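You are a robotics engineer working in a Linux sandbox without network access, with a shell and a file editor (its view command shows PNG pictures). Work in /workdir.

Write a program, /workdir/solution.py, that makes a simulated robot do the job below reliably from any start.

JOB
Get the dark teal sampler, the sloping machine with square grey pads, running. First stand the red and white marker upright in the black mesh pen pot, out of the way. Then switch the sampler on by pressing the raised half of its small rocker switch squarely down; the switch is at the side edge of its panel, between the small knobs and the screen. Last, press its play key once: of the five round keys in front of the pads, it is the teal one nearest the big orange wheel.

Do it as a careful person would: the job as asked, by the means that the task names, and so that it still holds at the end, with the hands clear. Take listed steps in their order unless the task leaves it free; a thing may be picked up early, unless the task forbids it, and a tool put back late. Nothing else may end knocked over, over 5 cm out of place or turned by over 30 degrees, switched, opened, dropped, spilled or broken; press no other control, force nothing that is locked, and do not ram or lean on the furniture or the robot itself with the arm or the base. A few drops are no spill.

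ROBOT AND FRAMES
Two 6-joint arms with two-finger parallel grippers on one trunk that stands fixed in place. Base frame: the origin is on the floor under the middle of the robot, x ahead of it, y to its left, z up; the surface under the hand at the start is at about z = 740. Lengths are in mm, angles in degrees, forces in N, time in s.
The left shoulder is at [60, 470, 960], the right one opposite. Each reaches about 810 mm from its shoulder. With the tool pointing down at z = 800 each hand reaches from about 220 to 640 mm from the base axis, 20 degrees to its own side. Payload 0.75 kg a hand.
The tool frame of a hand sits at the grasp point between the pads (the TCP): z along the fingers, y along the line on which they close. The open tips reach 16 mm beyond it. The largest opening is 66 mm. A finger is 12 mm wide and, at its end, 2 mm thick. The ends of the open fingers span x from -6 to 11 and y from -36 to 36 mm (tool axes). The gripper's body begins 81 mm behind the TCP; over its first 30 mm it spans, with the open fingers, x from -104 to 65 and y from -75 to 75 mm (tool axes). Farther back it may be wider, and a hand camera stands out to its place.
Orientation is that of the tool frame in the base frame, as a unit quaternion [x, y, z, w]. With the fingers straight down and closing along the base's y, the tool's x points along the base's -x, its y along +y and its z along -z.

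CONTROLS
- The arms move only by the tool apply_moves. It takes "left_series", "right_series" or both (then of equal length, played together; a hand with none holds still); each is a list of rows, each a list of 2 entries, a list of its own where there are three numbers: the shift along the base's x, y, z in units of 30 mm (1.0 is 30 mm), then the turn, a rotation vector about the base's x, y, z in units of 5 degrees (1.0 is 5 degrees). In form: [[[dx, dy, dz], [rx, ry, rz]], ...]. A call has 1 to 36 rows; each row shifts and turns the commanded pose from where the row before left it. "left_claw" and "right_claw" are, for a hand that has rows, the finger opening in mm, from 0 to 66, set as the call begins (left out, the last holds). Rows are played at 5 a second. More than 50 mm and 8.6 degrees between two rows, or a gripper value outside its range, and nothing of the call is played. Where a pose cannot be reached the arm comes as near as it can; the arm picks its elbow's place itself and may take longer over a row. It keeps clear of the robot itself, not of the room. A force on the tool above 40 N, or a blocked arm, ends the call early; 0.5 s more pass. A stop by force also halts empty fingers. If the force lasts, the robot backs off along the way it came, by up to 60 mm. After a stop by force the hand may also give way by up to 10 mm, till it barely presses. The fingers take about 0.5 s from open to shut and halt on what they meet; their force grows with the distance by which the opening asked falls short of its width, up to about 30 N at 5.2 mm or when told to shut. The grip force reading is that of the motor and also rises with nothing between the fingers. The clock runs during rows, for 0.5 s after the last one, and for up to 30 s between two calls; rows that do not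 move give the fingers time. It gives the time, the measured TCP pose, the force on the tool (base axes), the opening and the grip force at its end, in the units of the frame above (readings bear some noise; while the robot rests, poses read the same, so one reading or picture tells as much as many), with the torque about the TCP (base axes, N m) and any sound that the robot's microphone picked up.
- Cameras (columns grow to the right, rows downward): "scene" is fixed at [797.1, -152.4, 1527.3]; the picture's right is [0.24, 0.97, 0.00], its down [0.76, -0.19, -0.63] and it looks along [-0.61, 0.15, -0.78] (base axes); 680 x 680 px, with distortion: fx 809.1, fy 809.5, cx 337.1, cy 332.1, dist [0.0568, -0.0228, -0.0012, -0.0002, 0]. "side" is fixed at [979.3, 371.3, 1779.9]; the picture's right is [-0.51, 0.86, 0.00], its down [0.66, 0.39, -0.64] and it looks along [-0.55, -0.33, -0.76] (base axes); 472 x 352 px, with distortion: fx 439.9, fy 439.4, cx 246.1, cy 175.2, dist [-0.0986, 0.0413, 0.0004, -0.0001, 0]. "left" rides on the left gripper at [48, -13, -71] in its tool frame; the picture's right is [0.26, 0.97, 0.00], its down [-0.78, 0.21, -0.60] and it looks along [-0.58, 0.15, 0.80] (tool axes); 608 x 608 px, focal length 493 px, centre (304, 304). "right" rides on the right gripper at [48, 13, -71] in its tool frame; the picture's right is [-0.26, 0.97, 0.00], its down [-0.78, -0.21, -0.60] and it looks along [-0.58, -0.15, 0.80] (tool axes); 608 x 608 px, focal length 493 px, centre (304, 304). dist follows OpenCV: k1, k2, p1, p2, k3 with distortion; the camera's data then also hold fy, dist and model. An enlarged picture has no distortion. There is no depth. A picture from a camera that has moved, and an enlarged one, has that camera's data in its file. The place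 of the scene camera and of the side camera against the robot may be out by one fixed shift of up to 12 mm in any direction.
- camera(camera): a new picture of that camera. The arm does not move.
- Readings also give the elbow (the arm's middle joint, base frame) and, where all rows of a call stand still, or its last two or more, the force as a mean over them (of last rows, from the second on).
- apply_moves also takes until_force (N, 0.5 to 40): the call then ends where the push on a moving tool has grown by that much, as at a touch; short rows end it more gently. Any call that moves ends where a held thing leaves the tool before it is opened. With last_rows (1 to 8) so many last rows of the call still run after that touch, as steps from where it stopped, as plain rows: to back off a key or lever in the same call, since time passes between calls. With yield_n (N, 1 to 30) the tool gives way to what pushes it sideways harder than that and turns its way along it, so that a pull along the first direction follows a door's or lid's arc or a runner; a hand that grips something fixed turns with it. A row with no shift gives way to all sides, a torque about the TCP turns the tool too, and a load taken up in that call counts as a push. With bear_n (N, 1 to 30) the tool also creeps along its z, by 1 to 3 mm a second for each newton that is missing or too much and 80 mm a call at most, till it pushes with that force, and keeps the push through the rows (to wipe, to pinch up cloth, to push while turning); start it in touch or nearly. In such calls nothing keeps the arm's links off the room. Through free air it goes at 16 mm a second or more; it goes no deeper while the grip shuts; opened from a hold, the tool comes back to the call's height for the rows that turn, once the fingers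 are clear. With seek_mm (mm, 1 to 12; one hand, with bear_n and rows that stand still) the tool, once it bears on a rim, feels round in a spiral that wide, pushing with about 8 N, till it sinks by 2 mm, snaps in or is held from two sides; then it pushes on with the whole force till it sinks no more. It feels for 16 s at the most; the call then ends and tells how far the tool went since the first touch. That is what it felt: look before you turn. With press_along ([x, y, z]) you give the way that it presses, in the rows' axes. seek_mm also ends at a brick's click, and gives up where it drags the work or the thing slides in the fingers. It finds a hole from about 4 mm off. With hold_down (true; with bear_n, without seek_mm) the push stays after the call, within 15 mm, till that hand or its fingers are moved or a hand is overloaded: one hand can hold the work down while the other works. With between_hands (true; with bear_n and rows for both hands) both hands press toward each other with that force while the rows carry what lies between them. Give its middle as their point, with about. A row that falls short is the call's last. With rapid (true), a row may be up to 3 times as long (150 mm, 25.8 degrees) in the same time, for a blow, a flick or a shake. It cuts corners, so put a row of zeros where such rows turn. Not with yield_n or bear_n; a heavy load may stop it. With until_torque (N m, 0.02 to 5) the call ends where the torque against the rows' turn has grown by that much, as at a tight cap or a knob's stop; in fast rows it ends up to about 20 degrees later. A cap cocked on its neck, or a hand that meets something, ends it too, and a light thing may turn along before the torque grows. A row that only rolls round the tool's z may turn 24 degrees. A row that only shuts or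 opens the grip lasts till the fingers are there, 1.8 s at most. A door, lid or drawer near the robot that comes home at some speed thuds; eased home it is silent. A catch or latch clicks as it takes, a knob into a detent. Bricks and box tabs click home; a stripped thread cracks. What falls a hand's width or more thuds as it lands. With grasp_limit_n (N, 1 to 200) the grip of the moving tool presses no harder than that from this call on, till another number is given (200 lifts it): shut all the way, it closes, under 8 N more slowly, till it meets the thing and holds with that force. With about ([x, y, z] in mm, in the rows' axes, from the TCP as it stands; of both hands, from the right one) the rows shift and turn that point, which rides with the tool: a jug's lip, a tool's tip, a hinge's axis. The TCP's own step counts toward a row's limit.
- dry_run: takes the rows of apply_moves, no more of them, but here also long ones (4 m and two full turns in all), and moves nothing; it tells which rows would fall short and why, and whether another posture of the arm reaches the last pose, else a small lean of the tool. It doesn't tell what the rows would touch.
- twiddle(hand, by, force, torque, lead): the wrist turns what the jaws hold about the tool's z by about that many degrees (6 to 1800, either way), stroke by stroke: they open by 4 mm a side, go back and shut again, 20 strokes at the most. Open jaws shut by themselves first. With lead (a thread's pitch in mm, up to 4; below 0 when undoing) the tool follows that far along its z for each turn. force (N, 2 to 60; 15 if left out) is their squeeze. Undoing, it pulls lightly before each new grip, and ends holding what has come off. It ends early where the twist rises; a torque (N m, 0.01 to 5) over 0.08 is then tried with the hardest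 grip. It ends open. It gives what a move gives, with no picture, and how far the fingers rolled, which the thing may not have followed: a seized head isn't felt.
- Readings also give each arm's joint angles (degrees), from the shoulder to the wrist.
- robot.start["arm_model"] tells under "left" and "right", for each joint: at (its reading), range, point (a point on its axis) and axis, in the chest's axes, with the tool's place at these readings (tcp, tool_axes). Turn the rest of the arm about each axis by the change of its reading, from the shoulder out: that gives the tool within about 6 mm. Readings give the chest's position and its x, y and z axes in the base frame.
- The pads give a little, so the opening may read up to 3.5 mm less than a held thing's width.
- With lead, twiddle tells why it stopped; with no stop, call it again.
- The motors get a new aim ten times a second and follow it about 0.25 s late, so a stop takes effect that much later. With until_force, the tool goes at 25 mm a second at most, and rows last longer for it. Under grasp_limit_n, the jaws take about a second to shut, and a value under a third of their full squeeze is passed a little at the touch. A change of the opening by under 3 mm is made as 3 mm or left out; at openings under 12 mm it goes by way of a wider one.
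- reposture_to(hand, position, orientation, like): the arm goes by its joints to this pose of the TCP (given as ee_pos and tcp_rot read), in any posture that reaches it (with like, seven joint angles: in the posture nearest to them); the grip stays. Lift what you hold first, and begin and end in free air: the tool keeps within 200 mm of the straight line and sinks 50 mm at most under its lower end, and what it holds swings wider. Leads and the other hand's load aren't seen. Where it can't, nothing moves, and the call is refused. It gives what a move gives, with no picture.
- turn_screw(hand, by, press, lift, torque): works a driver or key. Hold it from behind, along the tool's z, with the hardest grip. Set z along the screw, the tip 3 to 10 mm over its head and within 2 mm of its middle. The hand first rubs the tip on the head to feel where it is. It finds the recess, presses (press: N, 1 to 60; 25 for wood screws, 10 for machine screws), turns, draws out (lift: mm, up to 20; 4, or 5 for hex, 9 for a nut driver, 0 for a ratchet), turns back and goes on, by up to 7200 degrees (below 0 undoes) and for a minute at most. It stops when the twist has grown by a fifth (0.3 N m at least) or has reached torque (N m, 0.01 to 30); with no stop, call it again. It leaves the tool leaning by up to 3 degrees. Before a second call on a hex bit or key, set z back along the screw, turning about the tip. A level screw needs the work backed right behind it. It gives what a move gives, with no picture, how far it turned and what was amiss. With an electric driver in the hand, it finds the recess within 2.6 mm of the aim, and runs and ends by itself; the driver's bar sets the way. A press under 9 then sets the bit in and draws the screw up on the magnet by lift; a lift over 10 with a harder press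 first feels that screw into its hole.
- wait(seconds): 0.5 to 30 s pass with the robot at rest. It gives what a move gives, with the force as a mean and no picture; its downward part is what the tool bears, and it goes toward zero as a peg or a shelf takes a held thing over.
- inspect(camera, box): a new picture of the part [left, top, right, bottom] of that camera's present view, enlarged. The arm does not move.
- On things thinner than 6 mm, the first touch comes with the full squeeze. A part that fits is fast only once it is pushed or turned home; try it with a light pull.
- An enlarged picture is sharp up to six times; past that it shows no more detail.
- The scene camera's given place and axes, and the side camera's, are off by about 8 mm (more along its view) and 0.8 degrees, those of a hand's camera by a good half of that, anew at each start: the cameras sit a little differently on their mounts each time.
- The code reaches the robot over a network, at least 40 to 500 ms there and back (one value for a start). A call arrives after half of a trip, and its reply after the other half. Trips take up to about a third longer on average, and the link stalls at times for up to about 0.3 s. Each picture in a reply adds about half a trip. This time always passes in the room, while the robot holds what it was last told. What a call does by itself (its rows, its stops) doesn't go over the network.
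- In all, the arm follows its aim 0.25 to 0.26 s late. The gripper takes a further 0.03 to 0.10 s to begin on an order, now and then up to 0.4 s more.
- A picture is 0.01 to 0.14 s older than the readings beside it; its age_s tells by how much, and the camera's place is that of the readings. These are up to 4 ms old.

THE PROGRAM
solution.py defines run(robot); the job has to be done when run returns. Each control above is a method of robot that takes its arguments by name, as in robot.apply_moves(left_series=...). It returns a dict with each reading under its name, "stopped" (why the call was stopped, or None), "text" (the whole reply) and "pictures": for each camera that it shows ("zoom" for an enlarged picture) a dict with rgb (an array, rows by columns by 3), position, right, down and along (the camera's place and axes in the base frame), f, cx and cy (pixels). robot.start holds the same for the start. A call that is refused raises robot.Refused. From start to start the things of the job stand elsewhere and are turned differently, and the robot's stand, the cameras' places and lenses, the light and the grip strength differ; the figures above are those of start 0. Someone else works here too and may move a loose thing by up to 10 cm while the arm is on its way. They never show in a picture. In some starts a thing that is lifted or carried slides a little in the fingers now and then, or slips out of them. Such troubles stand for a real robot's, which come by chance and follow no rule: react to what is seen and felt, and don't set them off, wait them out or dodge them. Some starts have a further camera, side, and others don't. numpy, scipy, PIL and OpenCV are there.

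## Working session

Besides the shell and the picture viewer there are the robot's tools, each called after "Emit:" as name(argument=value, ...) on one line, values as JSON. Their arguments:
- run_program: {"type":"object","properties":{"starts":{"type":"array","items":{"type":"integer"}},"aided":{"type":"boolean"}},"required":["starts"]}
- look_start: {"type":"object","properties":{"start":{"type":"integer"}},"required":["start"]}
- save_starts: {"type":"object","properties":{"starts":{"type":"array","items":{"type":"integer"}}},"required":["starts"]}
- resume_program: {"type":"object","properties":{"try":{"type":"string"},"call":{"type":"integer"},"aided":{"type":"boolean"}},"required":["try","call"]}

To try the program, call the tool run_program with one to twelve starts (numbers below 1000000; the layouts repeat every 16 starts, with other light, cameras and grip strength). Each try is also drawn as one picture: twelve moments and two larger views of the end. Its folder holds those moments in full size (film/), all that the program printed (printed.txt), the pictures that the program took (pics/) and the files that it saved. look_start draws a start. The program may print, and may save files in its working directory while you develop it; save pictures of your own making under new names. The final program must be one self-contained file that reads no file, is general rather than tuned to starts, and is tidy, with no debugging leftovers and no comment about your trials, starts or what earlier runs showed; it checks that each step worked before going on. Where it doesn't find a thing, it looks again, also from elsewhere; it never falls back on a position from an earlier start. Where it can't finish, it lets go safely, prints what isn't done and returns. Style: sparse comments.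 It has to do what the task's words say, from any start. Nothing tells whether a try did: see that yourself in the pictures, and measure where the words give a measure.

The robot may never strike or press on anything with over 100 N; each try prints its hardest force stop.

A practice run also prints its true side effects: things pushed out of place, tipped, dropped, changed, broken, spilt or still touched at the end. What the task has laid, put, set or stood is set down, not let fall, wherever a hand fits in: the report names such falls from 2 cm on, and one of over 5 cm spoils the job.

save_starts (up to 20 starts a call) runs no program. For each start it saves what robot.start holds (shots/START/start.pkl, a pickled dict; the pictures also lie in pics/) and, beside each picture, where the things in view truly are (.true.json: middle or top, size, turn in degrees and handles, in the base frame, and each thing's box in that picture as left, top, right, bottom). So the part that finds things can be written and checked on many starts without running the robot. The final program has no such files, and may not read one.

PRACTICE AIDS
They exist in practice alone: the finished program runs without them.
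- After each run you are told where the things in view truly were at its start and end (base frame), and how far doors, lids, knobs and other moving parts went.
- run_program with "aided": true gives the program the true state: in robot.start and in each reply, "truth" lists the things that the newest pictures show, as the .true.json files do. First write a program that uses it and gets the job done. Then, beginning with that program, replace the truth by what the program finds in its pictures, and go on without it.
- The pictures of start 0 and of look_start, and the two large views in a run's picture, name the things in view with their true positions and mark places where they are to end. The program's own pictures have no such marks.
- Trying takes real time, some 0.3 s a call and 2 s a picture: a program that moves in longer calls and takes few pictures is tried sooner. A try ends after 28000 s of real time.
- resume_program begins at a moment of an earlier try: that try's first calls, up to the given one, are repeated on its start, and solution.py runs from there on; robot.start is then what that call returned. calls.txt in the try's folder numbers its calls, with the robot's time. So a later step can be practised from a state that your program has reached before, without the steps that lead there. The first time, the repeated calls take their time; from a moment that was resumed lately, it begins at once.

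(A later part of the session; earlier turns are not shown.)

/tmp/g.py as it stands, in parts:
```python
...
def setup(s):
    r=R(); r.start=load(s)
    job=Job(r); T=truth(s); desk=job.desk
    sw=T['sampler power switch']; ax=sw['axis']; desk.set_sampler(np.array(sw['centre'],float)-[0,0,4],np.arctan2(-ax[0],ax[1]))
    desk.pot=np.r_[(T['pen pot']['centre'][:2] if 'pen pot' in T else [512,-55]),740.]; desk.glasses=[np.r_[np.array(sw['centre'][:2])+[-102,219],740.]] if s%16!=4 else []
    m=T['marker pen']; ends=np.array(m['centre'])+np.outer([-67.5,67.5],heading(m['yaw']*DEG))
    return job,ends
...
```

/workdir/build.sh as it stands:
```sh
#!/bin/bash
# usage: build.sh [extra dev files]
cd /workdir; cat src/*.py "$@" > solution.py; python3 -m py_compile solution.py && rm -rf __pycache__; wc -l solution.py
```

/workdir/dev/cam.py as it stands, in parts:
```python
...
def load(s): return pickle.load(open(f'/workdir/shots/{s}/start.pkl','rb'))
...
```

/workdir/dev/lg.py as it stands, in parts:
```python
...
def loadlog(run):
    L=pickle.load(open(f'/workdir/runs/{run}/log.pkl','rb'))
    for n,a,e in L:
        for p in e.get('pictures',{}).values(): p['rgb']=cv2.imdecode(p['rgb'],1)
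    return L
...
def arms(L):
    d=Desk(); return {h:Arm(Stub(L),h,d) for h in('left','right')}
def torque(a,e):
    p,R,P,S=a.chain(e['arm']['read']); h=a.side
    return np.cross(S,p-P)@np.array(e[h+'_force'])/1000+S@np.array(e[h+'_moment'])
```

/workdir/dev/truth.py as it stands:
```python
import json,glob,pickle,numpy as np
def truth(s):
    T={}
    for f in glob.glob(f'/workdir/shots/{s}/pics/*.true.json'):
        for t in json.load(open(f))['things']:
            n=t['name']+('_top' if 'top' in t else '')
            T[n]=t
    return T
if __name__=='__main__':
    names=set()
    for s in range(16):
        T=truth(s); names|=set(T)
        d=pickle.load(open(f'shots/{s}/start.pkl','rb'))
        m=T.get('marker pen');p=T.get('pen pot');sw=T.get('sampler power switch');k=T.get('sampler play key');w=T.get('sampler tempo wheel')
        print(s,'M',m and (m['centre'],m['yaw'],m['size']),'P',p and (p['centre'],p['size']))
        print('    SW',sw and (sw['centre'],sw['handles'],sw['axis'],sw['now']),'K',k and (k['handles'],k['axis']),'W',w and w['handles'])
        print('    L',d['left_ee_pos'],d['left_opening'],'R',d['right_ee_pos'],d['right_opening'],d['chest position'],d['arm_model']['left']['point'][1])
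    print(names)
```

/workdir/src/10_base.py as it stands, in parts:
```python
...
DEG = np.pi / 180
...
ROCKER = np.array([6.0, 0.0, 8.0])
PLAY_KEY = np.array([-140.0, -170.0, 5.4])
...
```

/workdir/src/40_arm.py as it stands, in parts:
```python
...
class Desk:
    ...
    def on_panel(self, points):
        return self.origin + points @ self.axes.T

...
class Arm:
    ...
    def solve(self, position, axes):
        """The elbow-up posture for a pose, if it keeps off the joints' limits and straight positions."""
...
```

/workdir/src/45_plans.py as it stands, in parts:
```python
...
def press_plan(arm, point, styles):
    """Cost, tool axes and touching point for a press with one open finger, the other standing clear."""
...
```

```bash
cd /workdir; cat src/20_panel.py src/30_things.py; cat dev/spy.py; cat dev/k2.py; cat dev/g.py
```

```text
# ---------------------------------------------------------------- the sampler's panel

def bright_blobs(view):
    """Column, row and radius of each bright, convex patch that holds over several thresholds."""
    tone = cv2.GaussianBlur(view.tone, (0, 0), 0.8)
    found = []
    for level in np.arange(np.percentile(tone, 5), tone.max(), 0.07):
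        for line in cv2.findContours((tone > level).astype(np.uint8), cv2.RETR_LIST, cv2.CHAIN_APPROX_NONE)[0]:
            if not 12 <= len(line) <= 700 or cv2.contourArea(line, True) > -14:
                continue
            m = cv2.moments(line)
            area = m["m00"]
            ellipse = 4 * np.pi * np.sqrt(max(m["mu20"] * m["mu02"] - m["mu11"] ** 2, 0)) / area
            whole = line.min() > 0 and (line[:, 0].max(0) < np.array(tone.shape[::-1]) - 1).all()
            if whole and area > 0.9 * ellipse and area > 0.88 * cv2.contourArea(cv2.convexHull(line)):
                found.append((m["m10"] / area, m["m01"] / area, np.sqrt(area / np.pi) + 0.5))
    found, blobs = np.array(found).reshape(-1, 3), []
    while len(found):
        same = (np.hypot(*(found - found[-1])[:, :2].T) < 0.6 * found[:, 2]) & (found[:, 2] < 2.2 * found[-1, 2] + 2)
        if same.sum() >= 3:
            blobs.append(np.median(found[same], 0))
        found = found[~same]
    return np.array(blobs).reshape(-1, 3)


def panel_guesses(view, blobs, height):
    """Rough poses of the panel from pairs of blobs, with the controls that each one explains."""
    rays = view.rays(blobs[:, :2])
    steep = np.maximum(-rays[:, 2], 0.05)
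    reach = (view.position[2] - height) / steep
    seen = (view.position + rays * reach[:, None]) @ [1, 1j, 0]
    radius = blobs[:, 2] * reach / view.f * (rays @ view.axes[:, 2]) ** 1.5 / np.sqrt(steep)
    size = CONTROLS[:, 2] * np.where(CONTROLS[:, 3] < CONTROLS[:, 2], 1.19, 1.08)
    alike = (np.abs(np.log(radius[:, None] / size)) < 0.33) & (steep[:, None] > 0.2)
    known = CONTROLS[:, :2] @ [1, 1j]
    i, j = np.nonzero(np.triu(np.abs(np.abs(seen[:, None] - seen) - 70) < 40))
    a, b = np.nonzero(np.abs(np.abs(known[:, None] - known) - 65) < 35)
    scale = (seen[j] - seen[i])[:, None] / (known[b] - known[a])
    m, n = np.nonzero(alike[i][:, a] & alike[j][:, b] & (np.abs(np.log(np.abs(scale))) < 0.2))
    scale, middle, place = scale[m, n], (known[a] + known[b])[n] / 2, (seen[i] + seen[j])[m] / 2
    origin = place - scale * middle
    expected = scale[:, None] * known + origin[:, None]
    gap, nearest = cKDTree(np.c_[seen.real, seen.imag]).query(np.stack([expected.real, expected.imag], -1))
    slack = 5 + 0.07 * np.abs(known - middle[:, None])
    votes = alike[nearest, np.arange(len(known))] * np.clip(1 - (gap / slack) ** 2, 0, 1)
    order = np.argsort(-votes.sum(1))
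    for _ in range(25):
        if not len(order):
            return
        h = order[0]
        order = order[(np.abs(origin[order] - origin[h]) > 15) | (np.abs(scale[order] - scale[h]) > 0.15)]
        turn = view.axes.T @ panel_axes(np.angle(scale[h]))
        spot = ([place[h].real, place[h].imag, height] - view.position) @ view.axes / abs(scale[h])
        yield turn, spot - turn @ [middle[h].real, middle[h].imag, 3], votes[h] > 0.2, nearest[h], alike


def match_panel(view, height):
    """The pose of the panel in the camera's axes that puts the most controls on blobs."""
    blobs = bright_blobs(view)
    if len(blobs) < 8:
        return None
    tree, best, most = cKDTree(blobs[:, :2]), None, 7
    for guess, shift, used, nearest, alike in panel_guesses(view, blobs, height):
        turn = guess
        for slack in (7, 5, 4, 3, 2.2):
            if used.sum() < 5:
                break
            _, spin, shift = cv2.solvePnP(CONTROL_CENTRES[used], blobs[nearest[used], :2].copy(), view.lens, view.dist,
                                          rotvec(turn).reshape(3, 1), shift.reshape(3, 1).copy(), True)
            turn, shift = rot(spin), shift.ravel()
            local = CONTROL_CENTRES @ turn.T + shift
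            gap, nearest = tree.query(np.nan_to_num(view.pixels(local), nan=-1e4))
            used = (gap * np.abs(local[:, 2]) / view.f < slack) & alike[nearest, np.arange(len(local))]
        if used.sum() > most and used[LANDMARKS].sum() > 4 and np.linalg.norm(rotvec(turn @ guess.T)) < 0.3:
            best, most = (turn, shift), used.sum()
    return best


def edge_steps(image, uv, normal, reach):
    """Offset and height of the steepest fall in brightness along each normal, within reach."""
    along = np.linspace(-1, 1, 41) * np.reshape(reach, (-1, 1)) + np.zeros((len(uv), 1))
    across = normal[:, None, ::-1] * [1.5, -1.5]
    fall = np.nan_to_num(sum(
        sign * sample(image, uv[:, None] + (along - 1.2 * sign)[..., None] * normal[:, None] + k * across)
        for sign in (1, -1) for k in (-1, 0, 1)) / 3)
    rows, peak = np.arange(len(uv)), fall[:, 1:-1].argmax(1) + 1
    before, top, after = (fall[rows, peak + k] for k in (-1, 0, 1))
    between = np.clip(0.5 * (before - after) / np.minimum(before - 2 * top + after, -1e-6), -1, 1)
    return along[rows, peak] + between * reach / 20, np.where((top >= before) & (top >= after), top, 0)


def fit_panel(view, turn, shift):
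    """The pose fitted to the outlines of the controls, and the middle of those that were seen."""
    ring = heading(np.arange(24) * np.pi / 12 + 0.13)
    half, corner, foot, top = CONTROLS[:, 2:6].T[..., None]
    points = CONTROL_CENTRES[:, None] + (half - corner)[..., None] * np.sign(ring) + corner[..., None] * ring
    points[..., 2] = np.where(((-turn.T @ shift - points) * ring).sum(-1) > 0, foot, top)
    points, tangents = points.reshape(-1, 3), np.tile(np.cross(UP, ring), (len(CONTROLS), 1))
    for reach in (2.5, 1.8, 1.2, 1.2):
        local = points @ turn.T + shift
        uv = view.pixels(local)
        normal = unit(view.pixels(local + 0.1 * tangents @ turn.T) - uv)[:, ::-1] * [-1, 1]
        span = np.clip(reach * view.f / np.maximum(local[:, 2], 1), 2.5, 30)
        offset, height = edge_steps(view.tone, uv, normal, span)
        good = height.reshape(len(CONTROLS), -1) > 0.12
        seen = good.mean(1) > 0.45
        if seen.sum() < 8:
            return None
        good = (good & seen[:, None]).ravel()
        edge, normal, span = (uv + offset[:, None] * normal)[good], normal[good], span[good]
        for _ in range(4):
            local = points[good] @ turn.T + shift
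            misfit = ((view.pixels(local) - edge) * normal).sum(1)
            slope = np.c_[normal, -(normal * local[:, :2]).sum(1) / local[:, 2]] * view.f / local[:, 2:]
            slope = np.c_[np.cross(local, slope), slope]
            weighted = slope.T / (1 + (misfit / (0.3 * span)) ** 2)
            step = np.nan_to_num(-np.linalg.solve(weighted @ slope + 1e-6 * np.eye(6), weighted @ misfit))
            turn, shift = rot(step[:3]) @ turn, rot(step[:3]) @ shift + step[3:]
    if not np.median(np.abs(misfit) / span) < 0.2:
        return None
    return turn, shift, CONTROL_CENTRES[seen].mean(0)


def find_panel(view, table):
    pose = match_panel(view, table + PANEL_HEIGHT - 6)
    return pose and fit_panel(view, *pose)


# ---------------------------------------------------------------- loose things

def table_grid(step, z):
    x, y = np.meshgrid(np.arange(130, 760, step), np.arange(-650, 650, step), indexing="ij")
    return np.stack([x, y, np.full(x.shape, z)], -1).astype(float)


def patches(view, mask, z, step, least):
    """The mask's connected patches as points on a level plane, of at least that area."""
    grid = table_grid(step, z)
    flat = (view.at(mask, grid) > 0.5).astype(np.uint8)
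    flat = cv2.morphologyEx(flat, cv2.MORPH_CLOSE, np.ones((4, 4), np.uint8), anchor=(1, 1))
    count, labels, stats, _ = cv2.connectedComponentsWithStats(flat)
    return [grid[labels == i] for i in range(1, count) if stats[i, 4] * step ** 2 >= least]


def find_marker(view, table):
    """Tail end and cap end of the marker where it lies whole in view, else None."""
    reds = [p for p in patches(view, view.red(), table + MARKER_RADIUS, 1.5, 50) if len(p) < 1100]
    best, best_misfit = None, np.inf
    for cap, tail in product(reds, reds):
        apart = cap.mean(0) - tail.mean(0)
        if len(cap) < max(1.3 * len(tail), 180) or not 85 < np.linalg.norm(apart) < 128:
            continue
        axis = unit(apart)
        across = np.cross(UP, axis)
        top, collar = np.percentile(cap @ axis, (99, 1))
        bottom = np.percentile(tail @ axis, 2)
        centre = cap.mean(0) + axis * ((top + bottom) / 2 - cap.mean(0) @ axis)
        barrel = view.at(view.colour, centre + np.arange(-45, 10, 4)[:, None] * axis)
        lid = view.at(view.colour, cap)
        white = np.nan_to_num(barrel[:, 1] / np.nanmedian(lid[:, 1])) > 1.7
        misfit = max(abs(top - bottom - MARKER_LENGTH) / 20, abs(top - collar - 48) / 16,
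                     abs(np.std(cap @ across) - 5.5) / 4)
        if white.mean() > 0.7 and misfit < min(1, best_misfit):
            best, best_misfit = centre + np.outer([-0.5, 0.5], MARKER_LENGTH * axis), misfit
    return best


def marker_parts(ends):
    """Points on the outlines of the tail, the barrel and the cap of a marker with these ends."""
    axis = unit(ends[1] - ends[0])
    ring = heading(np.arange(20) * np.pi / 10) @ frame(axis, np.eye(3)[np.abs(axis).argmin()]).T
    return [np.concatenate([ends.mean(0) + s * axis + r * ring for s, r in part]) for part in MARKER_PARTS]


def draw_marker(view, ends):
    """Where the red parts of a marker with these ends would show."""
    image = np.zeros(view.tone.shape, np.uint8)
    far_to_near = 1 if (view.position - ends.mean(0)) @ (ends[1] - ends[0]) > 0 else -1
    for points, red in zip(marker_parts(ends)[::far_to_near], (1, 0, 1)):
        view.fill(image, points, red)
    return image


def fit_marker(view, ends, backed):
    """The ends fitted to the picture, hardly moving in the backed direction, and the match from 0 to 1."""
    axis = unit(ends[1] - ends[0])
    ways = np.array([axis, unit(np.cross(backed, axis)), backed])
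    moves = np.array([np.outer(share, ways[i]) for share, i in
                      (((1, 1), 0), ((1, 0), 1), ((0, 1), 1), ((1, 0), 2), ((0, 1), 2))])
    near = cv2.dilate(draw_marker(view, ends), np.ones((121, 121), np.uint8))
    red = view.red().astype(np.uint8) & near
    shown = (1 - view.hidden) | red
    total = cv2.countNonZero(red) + 200

    def moved(x):
        new = ends + np.tensordot(x, moves, 1)
        return new.mean(0) + np.outer([-0.5, 0.5], MARKER_LENGTH * unit(new[1] - new[0]))

    def match(x):
        drawn = draw_marker(view, moved(x))
        return 2 * cv2.countNonZero(drawn & red) / (cv2.countNonZero(drawn & shown) + total)

    x = np.zeros(5)
    for size in (4, 2):
        simplex = x + size * np.r_[np.zeros((1, 5)), np.diag([1, 1, 1, 0.4, 0.4])]
        x = minimize(lambda x: ((x / [90, 180, 180, 25, 25]) ** 2).sum() - match(x), x, method="Nelder-Mead",
                     options=dict(initial_simplex=simplex, xatol=0.2, fatol=0.001)).x
    return moved(x), match(x)


def cap_hints(view, table):
    """Places of red patches about as large as the marker's cap."""
    return [p.mean(0) for p in patches(view, view.red(), table + MARKER_RADIUS, 1.5, 300) if len(p) < 800]


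def find_glasses(view, table):
    """Places of all yellow patches that could be a glass of juice."""
    return [patch.mean(0) for patch in patches(view, view.yellow(), table + 45, 3, 2500) if len(patch) < 1600]


def pot_score(view, places):
    """How much a dark rim over a dark base, with see-through mesh between, shows at each place."""
    ring = heading(np.arange(28) * np.pi / 14)
    rim = places[:, None] + (POT_HEIGHT - 1.5) * UP
    inner, wire, outer = (view.at(view.tone, rim + r * ring) for r in (33, 38.5, 44))
    base, around = (view.at(view.tone, places[:, None] + 3 * UP + r * ring) for r in (27, 44))
    edge = np.nan_to_num(np.clip(outer - wire, -0.3, 0.4)).mean(1) / 0.4
    mesh = np.nan_to_num(np.clip(np.minimum(inner, outer) - wire, 0, 0.25)).mean(1) / 0.25
    dark = np.nan_to_num(np.clip(around - base, -0.3, 0.5)).mean(1) / 0.5
    return np.cbrt(edge.clip(0) * mesh * dark.clip(0))


def find_pot(view, table, near=None):
    """Foot of the pot's axis and the score of that place."""
    places = table_grid(4, table).reshape(-1, 3)
    if near is not None:
        places = places[np.linalg.norm((places - near)[:, :2], axis=1) < 130]
    places = places[view.at(view.tone, places) < np.percentile(view.tone, 85) - 0.3]
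    if not len(places):
        return None, 0.0
    rough = places[np.argsort(-pot_score(view, places))[:40]]
    fine = np.array([(x, y, 0) for x, y in product(range(-3, 4), repeat=2)])
    places = (rough[:, None] + fine).reshape(-1, 3)
    score = pot_score(view, places)
    return places[score.argmax()], float(score.max())


def stands_in_pot(views, pot):
    """Whether all views agree on a red end at the marker's height over the pot."""
    spots = pot + np.array([(x, y, 0) for x, y in product(range(-60, 61, 2), repeat=2) if np.hypot(x, y) < 60])
    reds = [view.red() for view in views]
    areas = [4 * np.all([view.at(red, spots + height * UP) > 0.5 for view, red in zip(views, reds)], 0).sum()
             for height in POT_FLOOR + MARKER_LENGTH - np.arange(3, 20, 4)]
    return max(areas) > 90


def screen_glow(view, desk):
    """How much brighter the sampler's screen is than its grey pads; 0 where either is out of sight."""
    shown = np.where(view.hidden, np.float32(np.nan), view.tone)
    screen, pads = (view.at(shown, desk.on_panel(points)) for points in (SCREEN, PADS))
    if min(np.isfinite(screen).mean(), np.isfinite(pads).mean()) < 0.3:
        return 0.0
    return np.nanmedian(screen) - np.nanmedian(pads)


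import pickle as _pickle, time as _time, traceback as _tb
np.set_printoptions(suppress=True, precision=1, linewidth=200)
class Spy:
    echo = False
    def __init__(s, robot):
        s._r = robot; s.start = robot.start; s.Refused = robot.Refused; s.log = []; s.clock = 0; s.last = robot.start
        s._keep('start', {}, robot.start)
    def _keep(s, name, args, d):
        e = dict(d)
        if 'pictures' in e:
            e['pictures'] = {c: dict(p, rgb=cv2.imencode('.png', np.asarray(p['rgb']))[1]) for c, p in e['pictures'].items()}
        s.log.append((name, args, e))
        if 'clock' in d: s.clock = d['clock']
        if 'left_ee_pos' in d: s.last = d
        if 'truth' in d: s.truth = d['truth']
    def __getattr__(s, name):
        f = getattr(s._r, name)
        def g(**args):
            d = f(**args); s._keep(name, args, d)
            if name == 'apply_moves':
                extra = [l for l in d['text'].split('\n') if not l.startswith(('left', 'right', 'chest', 'clock', 'stops so far'))]
                if extra: say('reply', [x[:130] for x in extra])
            return d
        return g
    def save(s): _pickle.dump(s.log, open('log.pkl', 'wb'))
SPY = None
NOTES = []
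def say(*a):
    NOTES.append(' '.join(str(x) for x in ('#%d' % len(SPY.log), 't=%.0f' % SPY.clock) + a))
    if getattr(SPY, 'echo', False): print(NOTES[-1])
def wrap(cls, name, after):
    f = getattr(cls, name)
    def g(self, *a, **k):
        r = f(self, *a, **k); after(self, r, *a, **k); return r
    setattr(cls, name, g)
def _refit(j, r):
    for a in j.arms:
        if a.sightings:
            m = a.misfits(a.errors, j.desk.origin, j.desk.yaw); n = 6 * len(a.sightings)
            say('fit', a.side, len(a.sightings), 'dq', a.errors[:6] / DEG, 'mnt', a.errors[6:9] / DEG, a.errors[9:], 'org', j.desk.origin, '%.1f' % (j.desk.yaw / DEG),
                'res', np.abs(m[-n:]).reshape(-1, 6).max(1), 'fing %.2f' % (np.sqrt((m[12:-n] ** 2).mean()) if a.finger_marks else -1))
wrap(Job, 'refit', _refit)
wrap(Job, 'sight_panel', lambda j, r, a, v: say('sightings', a.side, len(a.sightings)))
wrap(Arm, 'mark_fingers', lambda a, r, v: say('fingers', a.side, a.finger_marks and len(a.finger_marks[0])))
wrap(Arm, 'line', lambda a, r, p, R, *x, **k: say('line', a.side[0], p, 'miss', a.pose()[0] - p, rotvec(a.pose()[1] @ R.T) / DEG, 'F', SPY.last[a.side + '_force'], 'op', a.opening, r or ''))
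wrap(Arm, 'travel', lambda a, r, q, *x, **k: say('travel', a.side[0], q / DEG, 'at', a.pose()[0], 'miss', a.pose()[0] - a.pose(q)[0], 'band', (a.lag[:, 1] / DEG * 10).round(), 'bias', (a.lag[:, 0] / DEG * 10).round()))
wrap(Arm, 'anchor', lambda a, r: say('anchor', a.side, a.anchored, 'aim-read', (a.aim - a.read) / DEG * 10))
def wrapf(name, after):
    f = globals()[name]
    def g(*a, **k):
        r = f(*a, **k); after(r, *a, **k); return r
    globals()[name] = g
def tr():
    T = {t['name']: t for t in getattr(SPY, 'truth', []) if 'centre' in t}
    return ' '.join('%s %s/%d' % (n[0], np.array(T[n]['centre']).round(), T[n]['yaw']) for n in ('marker pen', 'pen pot') if n in T)
def _look(a, v):
    SPY.log[-1][2]['snap'] = dict(pos=v.position, axes=v.axes, pose=a.pose(), table=a.desk.table, pot=a.desk.pot, load=a.load, opening=a.opening, side=a.side, origin=a.desk.origin, yaw=a.desk.yaw)
wrap(Arm, 'look', _look)
wrapf('press_plan', lambda r, a, p, s: say('press plan', a.side, '%.0f' % r[0], r[1] is not None and (r[1][:, 2] @ a.desk.axes * 100).round(), r[2]))
wrapf('pick_plan', lambda r, a, e: say('pick plan', a.side, '%.0f' % r[0], r[1], r[1] is not None and 'held %s lean %.0f' % (((e - r[1]) @ r[2]).ravel().round(), np.arcsin(r[2][2, 1]) / DEG)))
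wrapf('fit_marker', lambda r, v, e, b: say('MARK', '%.2f' % r[1], r[0].mean(0), 'ax', (unit(r[0][1] - r[0][0]) * 100).round(), 'moved', np.linalg.norm(r[0] - e, axis=1), tr()))
wrapf('find_marker', lambda r, v, t: say('find_marker', r is not None and r.mean(0), tr()))
wrapf('find_pot', lambda r, *a: say('find_pot', r[0], '%.2f' % r[1], tr()))
wrapf('stands_in_pot', lambda r, *a: say('STANDS', r, tr()))
wrap(Job, 'measure_hold', lambda j, r, a: say('HOLD', r.ravel().round(), a.opening))
wrapf('screen_glow', lambda r, *a: say('GLOW %.2f' % r))
wrap(Job, 'pot_shift', lambda j, r: say('POTSHIFT', r, list(j.pot_marks)))
wrap(Job, 'lay_down', lambda j, r, a: (say('LAID'), print('laid down')))
wrap(Job, 'press', lambda j, r, w, p, s, d: (say('CLICKS', r.side, d, r.clicks), print('press', r.side[0], d, 'clicks', r.clicks)))
Lost.__init__ = lambda s: (say('LOST', _tb.extract_stack()[-2].name), print('lost in', _tb.extract_stack()[-2].name))[0]
def _fol(a, r, path, *x, **k):
    SPY.log[-1][2]['arm'] = dict(side=a.side, aim=a.aim.copy(), read=a.read.copy(), sense=a.sense.copy(), stopped=r, free=k.get('free', True))
wrap(Arm, 'follow', _fol)
_run = run
def run(robot):
    global SPY
    SPY = robot if isinstance(robot, Spy) else Spy(robot)
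    t0 = _time.process_time()
    try:
        _run(SPY)
    except Exception:
        print(_tb.format_exc()); say(_tb.format_exc())
    finally:
        print('calls', len(SPY.log), 'pics', sum(n in ('camera', 'inspect') for n, a, e in SPY.log), 'cpu %.0f' % (_time.process_time() - t0))
        if not getattr(SPY, 'echo', False):
            SPY.save(); open('notes.txt', 'w').write('\n'.join(NOTES) + '\n')


def run(robot):
    import json
    job = Job(robot)
    job.find_sampler()
    arm = job.arms[1]
    job.make_way(arm); job.calibrate(arm)
    desk = job.desk; n = desk.axes[:, 2]; target = desk.on_panel(PLAY_KEY)
    rng = np.random.default_rng(int(abs(robot.start['left_ee_pos'][0]) * 10))
    out = unit((target - arm.shoulder) * [1, 1, 0]); res = []
    def play_aims(aims):
        aims = [arm.aim] + list(aims); aims.append(aims[-1])
        poses = [arm.pose(a) for a in aims]
        rows = [[((b - a) / 30).tolist(), (rotvec(B @ A.T) / (5 * DEG)).tolist()] for (a, A), (b, B) in zip(poses, poses[1:])]
        st = arm.play(rows); arm.aim = aims[-1]
        if st: arm.anchored = False
        return st
    for tilt, lean, opening in STYLES:
        finger = 1
        axes = frame(rot(np.cross(out, UP) * tilt * DEG) @ -n, -out) @ rot([-lean * DEG, 0, 0])
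        finger = -1
        tip = (FINGER_TIP.mean(0) + [0, opening / 2, 0]) * [1, finger if opening else 0, 1] + np.clip(-n @ axes / 0.25, -1, 1) * [4.8, 1.1 if opening else 2.2, 0]
        touch = target - axes @ tip
        q = arm.solve(touch + 50 * n, axes)
        if q is None or arm.solve(touch, axes) is None or arm.clearance(arm.solve(touch, axes), opening) < 2: continue
        arm.claw = float(opening); arm.travel(q)
        for rep in range(REPS):
            if not arm.anchored: arm.anchor()
            arm.line(touch + 7 * n, axes)
            at, turned = arm.pose(); above = (at - touch) @ n
            if above < 2.5 or np.linalg.norm(np.cross(at - touch, n)) > 4:
                arm.line(touch + 25 * n, axes); continue
            dv, depth = DOWN[rng.integers(len(DOWN))]; um, uv = UPS[rng.integers(len(UPS))]
            arm.clicks = 0
            def go(hs): return arm.follow([arm.invert(at + (h - above) * n, turned, arm.posture) for h in hs], free=False)
            if dv > 0:
                st = go(between(above, -depth, dv))
            else:
                h0 = above
                for h1 in np.arange(-1, -8, -depth):
                    st = go(between(h0, h1, -dv)); h0 = h1
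                    if arm.clicks or st: break
            d, now, F = arm.clicks, [t['now'] for t in SPY.truth if 'play key' in t['name']], SPY.last['right_force']; arm.clicks = 0
            low = (arm.pose()[0] - touch) @ n
            if um == 'line':
                st2 = arm.follow([arm.invert(at + (h - above) * n, turned, arm.posture) for h in [low + uv, low + 2 * uv, max(22, low + 2 * uv)]], free=False)
            else:
                j = dict(sh=1, el=2, wr=4)[um]
                p, _, P, S = arm.chain(arm.posture); lever = np.cross(S[j], p + turned @ tip - P[j]) @ n
                sense = arm.sense.copy(); sense[j] = np.sign(lever)
                total = 8 + (arm.lags(arm.posture, sense) - (arm.aim - arm.read))[j] * lever
                st2 = play_aims([arm.aim + np.eye(6)[j] * h / lever for h in between(0, total, uv)]); arm.sense = sense
            u = arm.clicks; arm.clicks = 0
            res.append(dict(style=(tilt, lean, opening), down=(dv, depth), up=(um, uv), d=d, u=u, x=arm.clicks, now=now, F=F, low=low, st=bool(st), st2=bool(st2), off=((at - touch) @ desk.axes).tolist()))
        arm.line(touch + 50 * n, axes)
    json.dump(res, open('res.json', 'w'))


STYLES = [(15, 25, 66), (25, 22, 66), (20, 35, 66), (10, 18, 66)]
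DOWN = [(0.6, 4.5), (1.2, 3.2), (1.2, 5), (-1.2, 1.2)]
UPS = [('line', 3.5), ('line', 5), ('line', 8), ('line', 14)]
REPS = 32
import sys,pickle,time; sys.path.insert(0,'/workdir/dev')
import numpy as np
from cam import load
from truth import truth
from lg import *
class R:
    class Refused(Exception): pass
def setup(s):
    r=R(); r.start=load(s)
    job=Job(r); T=truth(s); desk=job.desk
    sw=T['sampler power switch']; ax=sw['axis']; desk.set_sampler(np.array(sw['centre'],float)-[0,0,4],np.arctan2(-ax[0],ax[1]))
    desk.pot=np.r_[(T['pen pot']['centre'][:2] if 'pen pot' in T else [512,-55]),740.]; desk.glasses=[np.r_[np.array(sw['centre'][:2])+[-102,219],740.]] if s%16!=4 else []
    m=T['marker pen']; ends=np.array(m['centre'])+np.outer([-67.5,67.5],heading(m['yaw']*DEG))
    return job,ends
if __name__=='__main__':
  for s in range(16):
    job,ends=setup(s); o=[]
    for arm in job.arms:
        t=time.time(); cost,p,Rr=pick_plan(arm,ends)
        if p is None: o.append('none'); continue
        held=(ends-p)@Rr; c,pp,RR=stand_plan(arm,held)
        if pp is None: o.append('regrasp %.0f %.1fs'%(cost,time.time()-t)); continue
        o.append('cost %.0f slant %.0f lean %.0f capup %d body %.0f | place %.0f az %.0f %.1fs'%(cost,np.arcsin(abs(held[1,2]-held[0,2])/135)/DEG,np.arcsin(Rr[2,1])/DEG,np.linalg.norm(held[1])<50,hand_gap(arm,arm.solve(p,Rr)),c,np.arctan2(RR[1,2],RR[0,2])/DEG,time.time()-t))
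    print(s,'   ||  '.join(o))
    if s in(0,1,3,4,9,13):
        for P,S in((ROCKER,ROCKER_STYLES),(PLAY_KEY,KEY_STYLES)):
            for arm in job.arms:
                t=time.time(); c,A,tip=press_plan(arm,P,S); print('      ',arm.side,'%.1f'%c,A is not None and A[:,2]@job.desk.axes,tip,'%.1fs'%(time.time()-t), len(arm.viewpoints(job.desk.on_panel(PANEL_MIDDLE),290)))
```

```bash
cd /workdir; ls runs; cat runs/023_start6/printed.txt | head -30; grep -v "reply \[\]" runs/023_start6/notes.txt | sed 's/ band .*//' | cut -c1-220 | tail -70
```

```text
002_start4
004_start0
005_start0
005_start16
006_start0
007_start1
008_start0
009_start0
009_start7
010_start0
010_start9
011_start0
012_start0
013_start0
014_start0
015_start0
016_start0
017_start0
017_start9
018_start0
019_start0
019_start9
020_start0
020_start3
021_start1
021_start10
021_start13
021_start2
021_start4
021_start8
022_start13
022_start2
022_start3
022_start4
022_start8
023_start11
023_start12
023_start13
023_start3
023_start5
023_start6
024_start11
025_start0
025_start11
025_start12
025_start3
026_start11
026_start12
026_start4
026_start6
press l 7 clicks 0
press l 9 clicks 1
Stopped, as the left arm is held up: stopped in row 3 (left hand): the force on the tool passed its limit at 40 N (the readings are from after the stop); the commanded pose is now the measured one: the sampler is not switched on, the play key is not pressed
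calls 82 pics 20 cpu 9
#22 t=53 pick plan right 32 [292.3  46.7 759.3] held [ 24.  -0.  -2. -95.  -0.  61.] lean 0
#22 t=53 pick plan left 18 [292.3  46.7 759.3] held [ 24.  -0.  -2. -95.  -0.  61.] lean 0
#24 t=68 travel l [ 67.5  63.3  36.8 -12.  105.1 154. ] at [291.3  19.  807.8] miss [ 0.4  0.5 -4.5]
#25 t=68 MARK 0.94 [296.9  91.8 750.9] ax [  5. 100.  -0.] moved [2.8 2.3] m [303.  91. 749.]/87 p [238. 241. 789.]/-136
#26 t=70 line l [294.3  36.5 778.8] miss [-0.4 -1.   1.7] [-0.3 -0.2 -0.1] F [13.8, -32.4, -7.3] op 42.0 
#27 t=70 MARK 0.93 [297.1  91.4 751.4] ax [  5. 100.   0.] moved [0.5 0.9] m [303.  91. 749.]/87 p [238. 241. 789.]/-136
#28 t=72 line l [294.7  46.4 759.3] miss [-0.5 -0.8  1.3] [-0.1 -0.2 -0.2] F [11.4, -28.7, -6.0] op 42.0 
#29 t=72 MARK 0.95 [297.   91.  751.7] ax [  5. 100.  -0.] moved [0.7 0.5] m [303.  91. 749.]/87 p [238. 241. 789.]/-136
#31 t=76 line l [295.   45.8 860.6] miss [ 0.4  0.  -0.6] [0.2 0.  0. ] F [-2.2, 5.9, -10.1] op 15.6 
#32 t=76 MARK 0.98 [297.3  91.9 851.7] ax [  5. 100.   0.] moved [1.  1.1] m [304.  91. 849.]/87 p [238. 241. 789.]/-136
#32 t=76 HOLD [ 23.  -0.  -2. -96.  -0.  61.] 15.6
#34 t=86 travel l [ 67.   24.4  91.5 -24.  121.7 -24.4] at [236.3 234.7 983.6] miss [ 1.2  0.6 -0. ]
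#34 t=86 POTSHIFT [0. 0. 0.] []
#35 t=86 MARK 0.97 [236.2 242.6 936.8] ax [  -0.   -1. -100.] moved [0.3 0.5] m [240. 242. 935.]/-73 p [238. 241. 789.]/-136
#35 t=86 HOLD [ 23.  -0.  -2. -96.  -1.  61.] 15.6
#36 t=88 line l [235.6 234.1 963.8] miss [-0.3  0.2 -0.5] [-0.3  0.1 -0.1] F [2.8, -4.5, 5.5] op 15.6 
#37 t=90 line l [235.6 234.1 883.8] miss [ 1.5 -0.6  0.7] [-0.2  0.2  0. ] F [1.9, -6.2, 4.8] op 15.6 
#38 t=90 MARK 0.97 [237.1 240.9 836.6] ax [   0.    0. -100.] moved [1.7 1.6] m [241. 241. 834.]/-20 p [238. 241. 789.]/-136
#38 t=90 HOLD [ 21.  -0.  -2. -98.   0.  62.] 15.6
#39 t=92 line l [235.6 234.1 861.2] miss [0.7 0.8 1.3] [ 0.1 -0.2  0.2] F [1.6, -3.3, 6.6] op 15.6 
#41 t=96 line l [235.5 181.1 909.3] miss [-0.   0.3 -1.4] [-0.   0.4  0.1] F [-6.1, 19.8, 2.1] op 41.6 
#42 t=100 travel l [ 54.8   5.6  97.7   1.  101.7   2.3] at [ 227.1  226.1 1003.3] miss [-0.7 -0.2  0.6]
#43 t=100 find_pot [232.  242.  740.9] 0.74 m [242. 242. 811.]/87 p [238. 241. 789.]/-136
#44 t=107 travel l [ 24.5 -14.9 123.6  31.3  68.  116.4] at [279.1 266.7 994.4] miss [-0.   1.8 -0.8]
#45 t=107 find_pot [237.  243.  740.9] 0.57 m [242. 242. 811.]/87 p [238. 241. 789.]/-136
#45 t=107 STANDS False m [242. 242. 811.]/87 p [238. 241. 789.]/-136
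#46 t=113 travel l [ 79.7   6.5 103.6 -19.6  81.  152.5] at [185.4 146.8 963.3] miss [-1.  -0.5  0.1]
#47 t=113 find_pot [230.  240.  740.9] 0.64 m [242. 242. 811.]/87 p [238. 241. 789.]/-136
#47 t=113 STANDS True m [242. 242. 811.]/87 p [238. 241. 789.]/-136
#47 t=113 press plan left 23 [ 32. -16. -93.] [  8.1 -33.5  15.4]
#47 t=113 press plan right 32 [ 50.   3. -87.] [  8.1 -33.2  15.4]
#47 t=113 press plan left 23 [ 32. -16. -93.] [  8.1 -33.5  15.4]
#48 t=120 travel l [ 46.4  57.4  33.2 -20.9  73.2  72.5] at [551.7  54.9 882.4] miss [ 0.6  1.9 -7.3]
#49 t=121 line l [553.8  54.3 859.9] miss [-0.4  1.4 -4. ] [0.5 0.5 0.1] F [8.9, -10.4, 4.9] op 65.6 
#50 t=122 line l [555.   54.8 847. ] miss [ 0.   2.3 -2.1] [ 0.3  0.5 -0. ] F [9.7, -10.5, 3.6] op 65.6 
#51 t=123 line l [555.   54.8 847. ] miss [ 0.4  2.2 -3.8] [ 0.2  0.2 -0. ] F [-1.9, 1.7, -3.0] op 65.6 
#52 t=124 line l [555.   54.8 847. ] miss [1.8 1.  4. ] [-0.1 -0.2  0.4] F [-10.2, 12.1, -6.9] op 65.6 
#53 t=125 line l [555.   54.8 847. ] miss [-0.9  2.6 -4.2] [0.2 0.3 0.3] F [24.7, -26.1, 1.0] op 65.7 
#54 t=126 line l [555.   54.8 847. ] miss [-1.3  2.3 -4. ] [0.2 0.2 0.2] F [-9.6, 10.3, -1.5] op 65.6 
#55 t=128 line l [555.   54.8 847. ] miss [ 0.5 -1.4  5.3] [-0.3 -0.5 -0. ] F [-25.1, 27.2, -1.9] op 65.6 
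#56 t=129 line l [555.   54.8 847. ] miss [ 0.1 -2.   2.1] [-0.1 -0.1 -0.2] F [-25.5, 27.4, -0.3] op 65.6 
#57 t=130 line l [551.1  53.  889.7] miss [ 0.  -1.   5.9] [-0.5 -0.4 -0.4] F [-4.2, 6.7, -9.5] op 65.6 
#57 t=130 CLICKS left 7 0
#58 t=135 travel l [ 47.1  32.4  65.1  -2.1  24.4 162.4] at [ 523.4  -27.8 1035.6] miss [ 0.  -3.1 -0.7]
#59 t=135 GLOW -0.72
#61 t=147 travel l [  57.9   35.4   63.8  -54.7   40.3 -105.6] at [ 500.9  -30.9 1029.2] miss [ 2.7 -0.5  5. ]
#62 t=147 GLOW -0.72
#62 t=147 press plan left 23 [ 32. -16. -93.] [  8.1 -33.5  15.4]
#62 t=147 press plan right 32 [ 50.   3. -87.] [  8.1 -33.2  15.4]
#62 t=147 press plan left 23 [ 32. -16. -93.] [  8.1 -33.5  15.4]
#63 t=156 travel l [ 46.4  57.4  33.2 -20.9  73.2  72.5] at [549.   53.2 890.2] miss [-2.1  0.2  0.4]
#64 t=158 line l [553.8  54.3 859.9] miss [-3.1 -0.2 -2.6] [ 0.3  0.1 -0.1] F [6.8, -7.9, 4.9] op 65.6 
#65 t=159 line l [553.8  54.3 859.9] miss [-1.3 -1.1 -3.8] [ 0.4  0.3 -0.1] F [-18.2, 18.4, 0.5] op 65.6 
#66 t=160 line l [555.   54.8 847. ] miss [ 1.  -2.1  4. ] [-0.1 -0.1 -0.2] F [5.8, -7.0, 5.9] op 65.6 
#67 t=161 reply ['stopped in row 2 (left hand): the force on the tool passed its limit at 40 N (the readings are from after the stop); the commanded']
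#67 t=161 line l [555.   54.8 847. ] miss [ 1.1 -0.5  7.5] [-0.3 -0.2 -0. ] F [-21.9, 22.4, -2.3] op 65.6 stopped in row 2 (left hand): the force on the tool passed its limit at 40 N (the readings are from after the stop
#68 t=162 line l [555.   54.8 847. ] miss [ 0.7 -0.1  2.3] [-0.1 -0.2 -0.1] F [10.6, -10.8, 2.2] op 65.6 
#69 t=165 reply ['heard: click']
#71 t=168 line l [551.1  53.  889.7] miss [ 0.4 -2.2 16.3] [-1.2 -0.7 -0.5] F [-4.2, 5.4, -8.6] op 65.6 
#71 t=168 CLICKS left 9 1
#72 t=169 anchor left True aim-read [  0.2 -18.2  -3.   -0.9  -0.2  -1. ]
#73 t=171 reply ['stopped in row 3 (left hand): the force on the tool passed its limit at 40 N (the readings are from after the stop); the commanded']
#74 t=172 anchor left True aim-read [ -0.1 -19.7   2.5  -1.1  -6.5   0.5]
#75 t=173 reply ['stopped in row 3 (left hand): the force on the tool passed its limit at 40 N (the readings are from after the stop); the commanded']
#76 t=174 anchor left True aim-read [  0.3 -20.5  -5.8  -0.7  -2.5   4.6]
#77 t=175 reply ['stopped in row 3 (left hand): the force on the tool passed its limit at 40 N (the readings are from after the stop); the commanded']
#78 t=176 anchor left True aim-read [  0.5 -17.7  -6.1  -2.2  -1.6   0.4]
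#79 t=178 reply ['stopped in row 3 (left hand): the force on the tool passed its limit at 40 N (the readings are from after the stop); the commanded']
#80 t=179 anchor left True aim-read [ -0.2 -17.3  -8.1   0.6   0.7  -1.5]
#82 t=188 travel l [  5.  -16.5 102.7   0.   93.9  -0.1] at [ 328.9  445.2 1085.9] miss [-1.2 -1.4  0.8]
```

```bash
cd /workdir; ./build.sh; cat dev/lg.py; cat > dev/g2.py <<'EOF'
from g import *
for s in (0,1,3,4,7,9,12):
    job,ends=setup(s); print('layout',s,job.desk.origin.round())
    for arm in job.arms:
        o=[]
        for tilt in range(0,56,5):
            c,A,tip=press_plan(arm,ROCKER,[(0,tilt,0)])
            if A is None: o.append('%d:-'%tilt); continue
            q=arm.solve(job.desk.on_panel(ROCKER)-A@tip,A); o.append('%d:%.0f(c%.0f)'%(tilt,q[2]/DEG,c))
        print('  rocker',arm.side[0],' '.join(o))
    for arm in job.arms:
        o=[]
        for st in ((25,22),(15,25),(30,25),(35,20),(-15,25),(-25,22)):
            c,A,tip=press_plan(arm,PLAY_KEY,[(0,*st)])
            if A is None: o.append('%s:-'%(st,)); continue
            q=arm.solve(job.desk.on_panel(PLAY_KEY)-A@tip,A); o.append('%s:%.0f,w%.0f(c%.0f)'%(st,q[2]/DEG,q[4]/DEG,c))
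        print('  key',arm.side[0],' '.join(o))
EOF
cd dev; python3 g2.py
```

```text
1236 solution.py
import sys,pickle,glob; sys.path.insert(0,'/workdir/dev')
for f in sorted(glob.glob('/workdir/src/*.py')): exec(open(f).read())
np.set_printoptions(suppress=True,precision=2,linewidth=220)
def loadlog(run):
    L=pickle.load(open(f'/workdir/runs/{run}/log.pkl','rb'))
    for n,a,e in L:
        for p in e.get('pictures',{}).values(): p['rgb']=cv2.imdecode(p['rgb'],1)
    return L
class Stub:
    def __init__(s,L): s.start=L[0][2]
def arms(L):
    d=Desk(); return {h:Arm(Stub(L),h,d) for h in('left','right')}
def torque(a,e):
    p,R,P,S=a.chain(e['arm']['read']); h=a.side
    return np.cross(S,p-P)@np.array(e[h+'_force'])/1000+S@np.array(e[h+'_moment'])
layout 0 [568.  17. 818.]
  rocker l 0:- 5:- 10:- 15:- 20:41(c10) 25:42(c2) 30:49(c3) 35:55(c6) 40:59(c8) 45:- 50:- 55:-
  rocker r 0:- 5:- 10:- 15:- 20:- 25:- 30:34(c5) 35:35(c3) 40:40(c4) 45:54(c10) 50:- 55:-
  key l (25, 22):- (15, 25):- (30, 25):- (35, 20):- (-15, 25):- (-25, 22):-
  key r (25, 22):96,w40(c3) (15, 25):83,w56(c1) (30, 25):102,w28(c3) (35, 20):97,w43(c6) (-15, 25):75,w53(c2) (-25, 22):35,w101(c5)
layout 1 [618.  17. 818.]
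  rocker l 0:- 5:- 10:- 15:- 20:- 25:- 30:39(c9) 35:38(c11) 40:37(c6) 45:- 50:- 55:-
  rocker r 0:- 5:- 10:- 15:- 20:- 25:- 30:- 35:- 40:- 45:- 50:- 55:-
  key l (25, 22):- (15, 25):- (30, 25):- (35, 20):- (-15, 25):- (-25, 22):-
  key r (25, 22):83,w45(c3) (15, 25):68,w63(c1) (30, 25):90,w32(c3) (35, 20):84,w48(c6) (-15, 25):58,w61(c2) (-25, 22):42,w77(c6)
layout 3 [568. -33. 818.]
  rocker l 0:- 5:- 10:- 15:- 20:- 25:- 30:41(c12) 35:- 40:39(c12) 45:- 50:- 55:-
  rocker r 0:- 5:- 10:- 15:- 20:34(c4) 25:37(c0) 30:48(c0) 35:56(c0) 40:59(c4) 45:- 50:- 55:-
  key l (25, 22):- (15, 25):- (30, 25):- (35, 20):- (-15, 25):- (-25, 22):-
  key r (25, 22):102,w37(c3) (15, 25):90,w54(c1) (30, 25):108,w26(c3) (35, 20):100,w47(c6) (-15, 25):65,w80(c2) (-25, 22):53,w90(c4)
layout 4 [ 484. -389.  818.]
  rocker l 0:- 5:- 10:- 15:- 20:- 25:- 30:- 35:- 40:- 45:- 50:- 55:-
  rocker r 0:101(c7) 5:105(c2) 10:109(c2) 15:111(c0) 20:115(c1) 25:114(c1) 30:117(c1) 35:120(c1) 40:122(c4) 45:130(c11) 50:- 55:-
  key l (25, 22):- (15, 25):- (30, 25):- (35, 20):- (-15, 25):- (-25, 22):-
  key r (25, 22):- (15, 25):149,w43(c1) (30, 25):- (35, 20):- (-15, 25):147,w31(c2) (-25, 22):131,w58(c4)
layout 7 [618. -33. 818.]
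  rocker l 0:- 5:- 10:- 15:- 20:- 25:- 30:- 35:- 40:- 45:- 50:- 55:-
  rocker r 0:- 5:- 10:- 15:- 20:- 25:- 30:36(c7) 35:34(c1) 40:36(c4) 45:51(c10) 50:- 55:-
  key l (25, 22):- (15, 25):- (30, 25):- (35, 20):- (-15, 25):- (-25, 22):-
  key r (25, 22):90,w42(c3) (15, 25):76,w60(c1) (30, 25):98,w21(c3) (35, 20):87,w51(c6) (-15, 25):41,w91(c2) (-25, 22):36,w89(c7)
layout 9 [618.  67. 818.]
  rocker l 0:- 5:- 10:- 15:- 20:39(c6) 25:37(c2) 30:45(c3) 35:51(c4) 40:56(c9) 45:- 50:- 55:-
  rocker r 0:- 5:- 10:- 15:- 20:- 25:- 30:- 35:- 40:- 45:- 50:- 55:-
  key l (25, 22):- (15, 25):- (30, 25):- (35, 20):- (-15, 25):- (-25, 22):-
  key r (25, 22):74,w48(c3) (15, 25):57,w67(c1) (30, 25):82,w35(c3) (35, 20):75,w51(c6) (-15, 25):44,w67(c2) (-25, 22):-
layout 12 [618.  67. 818.]
  rocker l 0:- 5:- 10:- 15:- 20:39(c6) 25:37(c2) 30:45(c3) 35:51(c4) 40:56(c9) 45:- 50:- 55:-
  rocker r 0:- 5:- 10:- 15:- 20:- 25:- 30:- 35:- 40:- 45:- 50:- 55:-
  key l (25, 22):- (15, 25):- (30, 25):- (35, 20):- (-15, 25):- (-25, 22):-
  key r (25, 22):74,w48(c3) (15, 25):57,w67(c1) (30, 25):82,w35(c3) (35, 20):76,w51(c6) (-15, 25):44,w67(c2) (-25, 22):-
```

```bash
cd /workdir; cat > dev/fr.py <<'EOF'
import pickle,glob,sys,numpy as np
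rows=[]
for r in sorted(glob.glob('/workdir/runs/02[1-3]_*')):
    try: L=pickle.load(open(r+'/log.pkl','rb'))
    except Exception as e: continue
    for n,a,e in L:
        if n!='apply_moves': continue
        side='left' if 'left_series' in a else 'right'
        if 'arm' in e and not e['arm']['free']: continue
        q=e[side+'_joint angles']; rows.append((r[-12:],q[3],np.linalg.norm(e[side+'_force']),bool(e['stopped'])))
el=np.array([x[1] for x in rows]); F=np.array([x[2] for x in rows]); st=np.array([x[3] for x in rows])
for lo in range(30,130,5):
    m=(el>=lo)&(el<lo+5)
    if m.any(): print(lo,m.sum(),'F max %.0f p90 %.0f'%(F[m].max(),np.percentile(F[m],90)),'stops',st[m].sum())
print([x for x in rows if x[3]])
EOF
python3 dev/fr.py
```

```text
30 9 F max 38 p90 36 stops 1
35 54 F max 37 p90 35 stops 7
40 25 F max 35 p90 32 stops 0
45 23 F max 36 p90 34 stops 0
50 26 F max 31 p90 29 stops 0
55 30 F max 31 p90 30 stops 0
60 43 F max 30 p90 27 stops 0
65 23 F max 29 p90 26 stops 0
70 24 F max 27 p90 26 stops 0
75 31 F max 33 p90 23 stops 1
80 23 F max 24 p90 23 stops 0
85 30 F max 22 p90 20 stops 1
90 55 F max 29 p90 23 stops 1
95 46 F max 23 p90 20 stops 0
100 65 F max 19 p90 16 stops 0
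105 14 F max 17 p90 17 stops 0
110 5 F max 16 p90 15 stops 0
115 11 F max 15 p90 15 stops 0
120 13 F max 17 p90 15 stops 0
125 1 F max 14 p90 14 stops 0
[('s/021_start2', 78.6, np.float64(4.532107677449864), True), ('/023_start11', 89.7, np.float64(2.012461179749811), True), ('/023_start12', 35.0, np.float64(21.887896198584276), True), ('/023_start12', 36.0, np.float64(22.045861289593564), True), ('/023_start13', 93.4, np.float64(3.626292872893749), True), ('/023_start13', 35.2, np.float64(12.392336341465237), True), ('s/023_start6', 36.7, np.float64(31.411144519103406), True), ('s/023_start6', 33.7, np.float64(15.378231367748372), True), ('s/023_start6', 35.4, np.float64(26.88289418942834), True), ('s/023_start6', 35.5, np.float64(24.520399670478458), True), ('s/023_start6', 36.1, np.float64(16.994705057752547), True)]
```

```bash
cd /workdir; cat > dev/fr2.py <<'EOF'
from lg import *
for run in sys.argv[1:]:
    L=loadlog(run); A=arms(L)
    for side in A:
        T=[];S=[];Q=[]
        for n,a,e in L:
            if 'arm' in e and e['arm']['side']==side and e['arm']['free'] and not e['arm']['stopped']:
                T.append(torque(A[side],e)); S.append(e['arm']['sense']); Q.append(e['arm']['read'])
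        T=np.array(T);S=np.array(S)
        if len(T)<6: continue
        o=[]
        for j in range(6):
            m=np.abs(S[:,j])==1
            c=np.linalg.lstsq(np.c_[np.ones(m.sum()),S[m,j]],T[m,j],rcond=None)[0]
            o.append('%.2f%+.2fs(%.2f)'%(c[0],c[1],np.std(T[m,j]-c[0]-c[1]*S[m,j])))
        print(run,side[0],' '.join(o))
EOF
cd dev; python3 fr2.py 023_start6 023_start12 023_start13 023_start5 023_start11 023_start3; cd ..; cat runs/023_start6/calls.txt | sed -n 64,84p | cut -c1-250
```

```text
023_start6 l -0.19-0.16s(1.41) 0.20+0.17s(2.71) 0.67-4.60s(2.33) 0.01+0.01s(0.34) 0.77+2.16s(3.20) 0.03-0.03s(0.05)
023_start12 l -0.06-0.10s(1.08) -0.06-0.34s(2.53) 0.12-3.75s(2.58) -0.02-0.04s(0.31) 0.18+1.69s(2.88) 0.01-0.03s(0.06)
023_start12 r 0.29-0.52s(0.82) -0.46-0.30s(1.39) 0.26-3.72s(1.91) -0.12+0.06s(0.35) -0.11+0.15s(3.01) -0.01-0.03s(0.06)
023_start13 l 0.02-0.11s(1.43) 0.06-0.75s(1.27) 0.09-3.19s(1.35) -0.13-0.26s(0.37) 0.25-0.49s(2.50) 0.01-0.03s(0.07)
023_start13 r -0.30-0.14s(1.05) -0.35-0.20s(1.91) 1.25-3.55s(2.35) 0.10+0.05s(0.29) 0.42-1.13s(2.73) 0.02-0.00s(0.05)
023_start5 l -0.11+0.09s(1.60) 0.49-0.88s(2.14) 0.50-3.73s(1.83) -0.09-0.08s(0.58) 1.24+1.44s(2.67) 0.04-0.03s(0.05)
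023_start5 r 0.30+0.03s(1.29) -0.22-0.13s(2.27) 1.39-5.43s(1.14) 0.10-0.01s(0.48) -0.07-0.11s(3.66) -0.01-0.02s(0.04)
023_start11 l -0.07-0.48s(1.45) 0.47-1.15s(2.09) 0.69-3.85s(1.47) -0.08+0.01s(0.44) 0.86+1.36s(2.37) 0.01-0.00s(0.05)
023_start11 r 0.04-0.05s(1.33) 0.37-0.42s(1.93) 1.30-4.73s(0.76) 0.05+0.04s(0.45) 0.17+0.87s(3.09) 0.01-0.01s(0.04)
023_start3 l 0.01-0.07s(0.97) 0.00-0.71s(0.81) -0.10-3.08s(1.28) 0.05-0.13s(0.32) -0.12+0.09s(2.21) 0.02-0.04s(0.04)
023_start3 r -0.14+0.18s(1.38) -0.88-0.32s(2.02) 0.22-4.25s(1.88) 0.12+0.11s(0.39) -0.58+0.22s(3.29) 0.01-0.03s(0.06)
64 158.8 s apply_moves
65 159.9 s apply_moves
66 161.3 s apply_moves
67 162.4 s apply_moves
68 165.0 s apply_moves
69 166.9 s apply_moves
70 168.2 s apply_moves
71 169.2 s reposture_to
72 170.7 s apply_moves
73 171.7 s reposture_to
74 172.8 s apply_moves
75 173.8 s reposture_to
76 175.2 s apply_moves
77 176.2 s reposture_to
78 177.6 s apply_moves
79 178.6 s reposture_to
80 186.6 s apply_moves
81 188.3 s apply_moves
```

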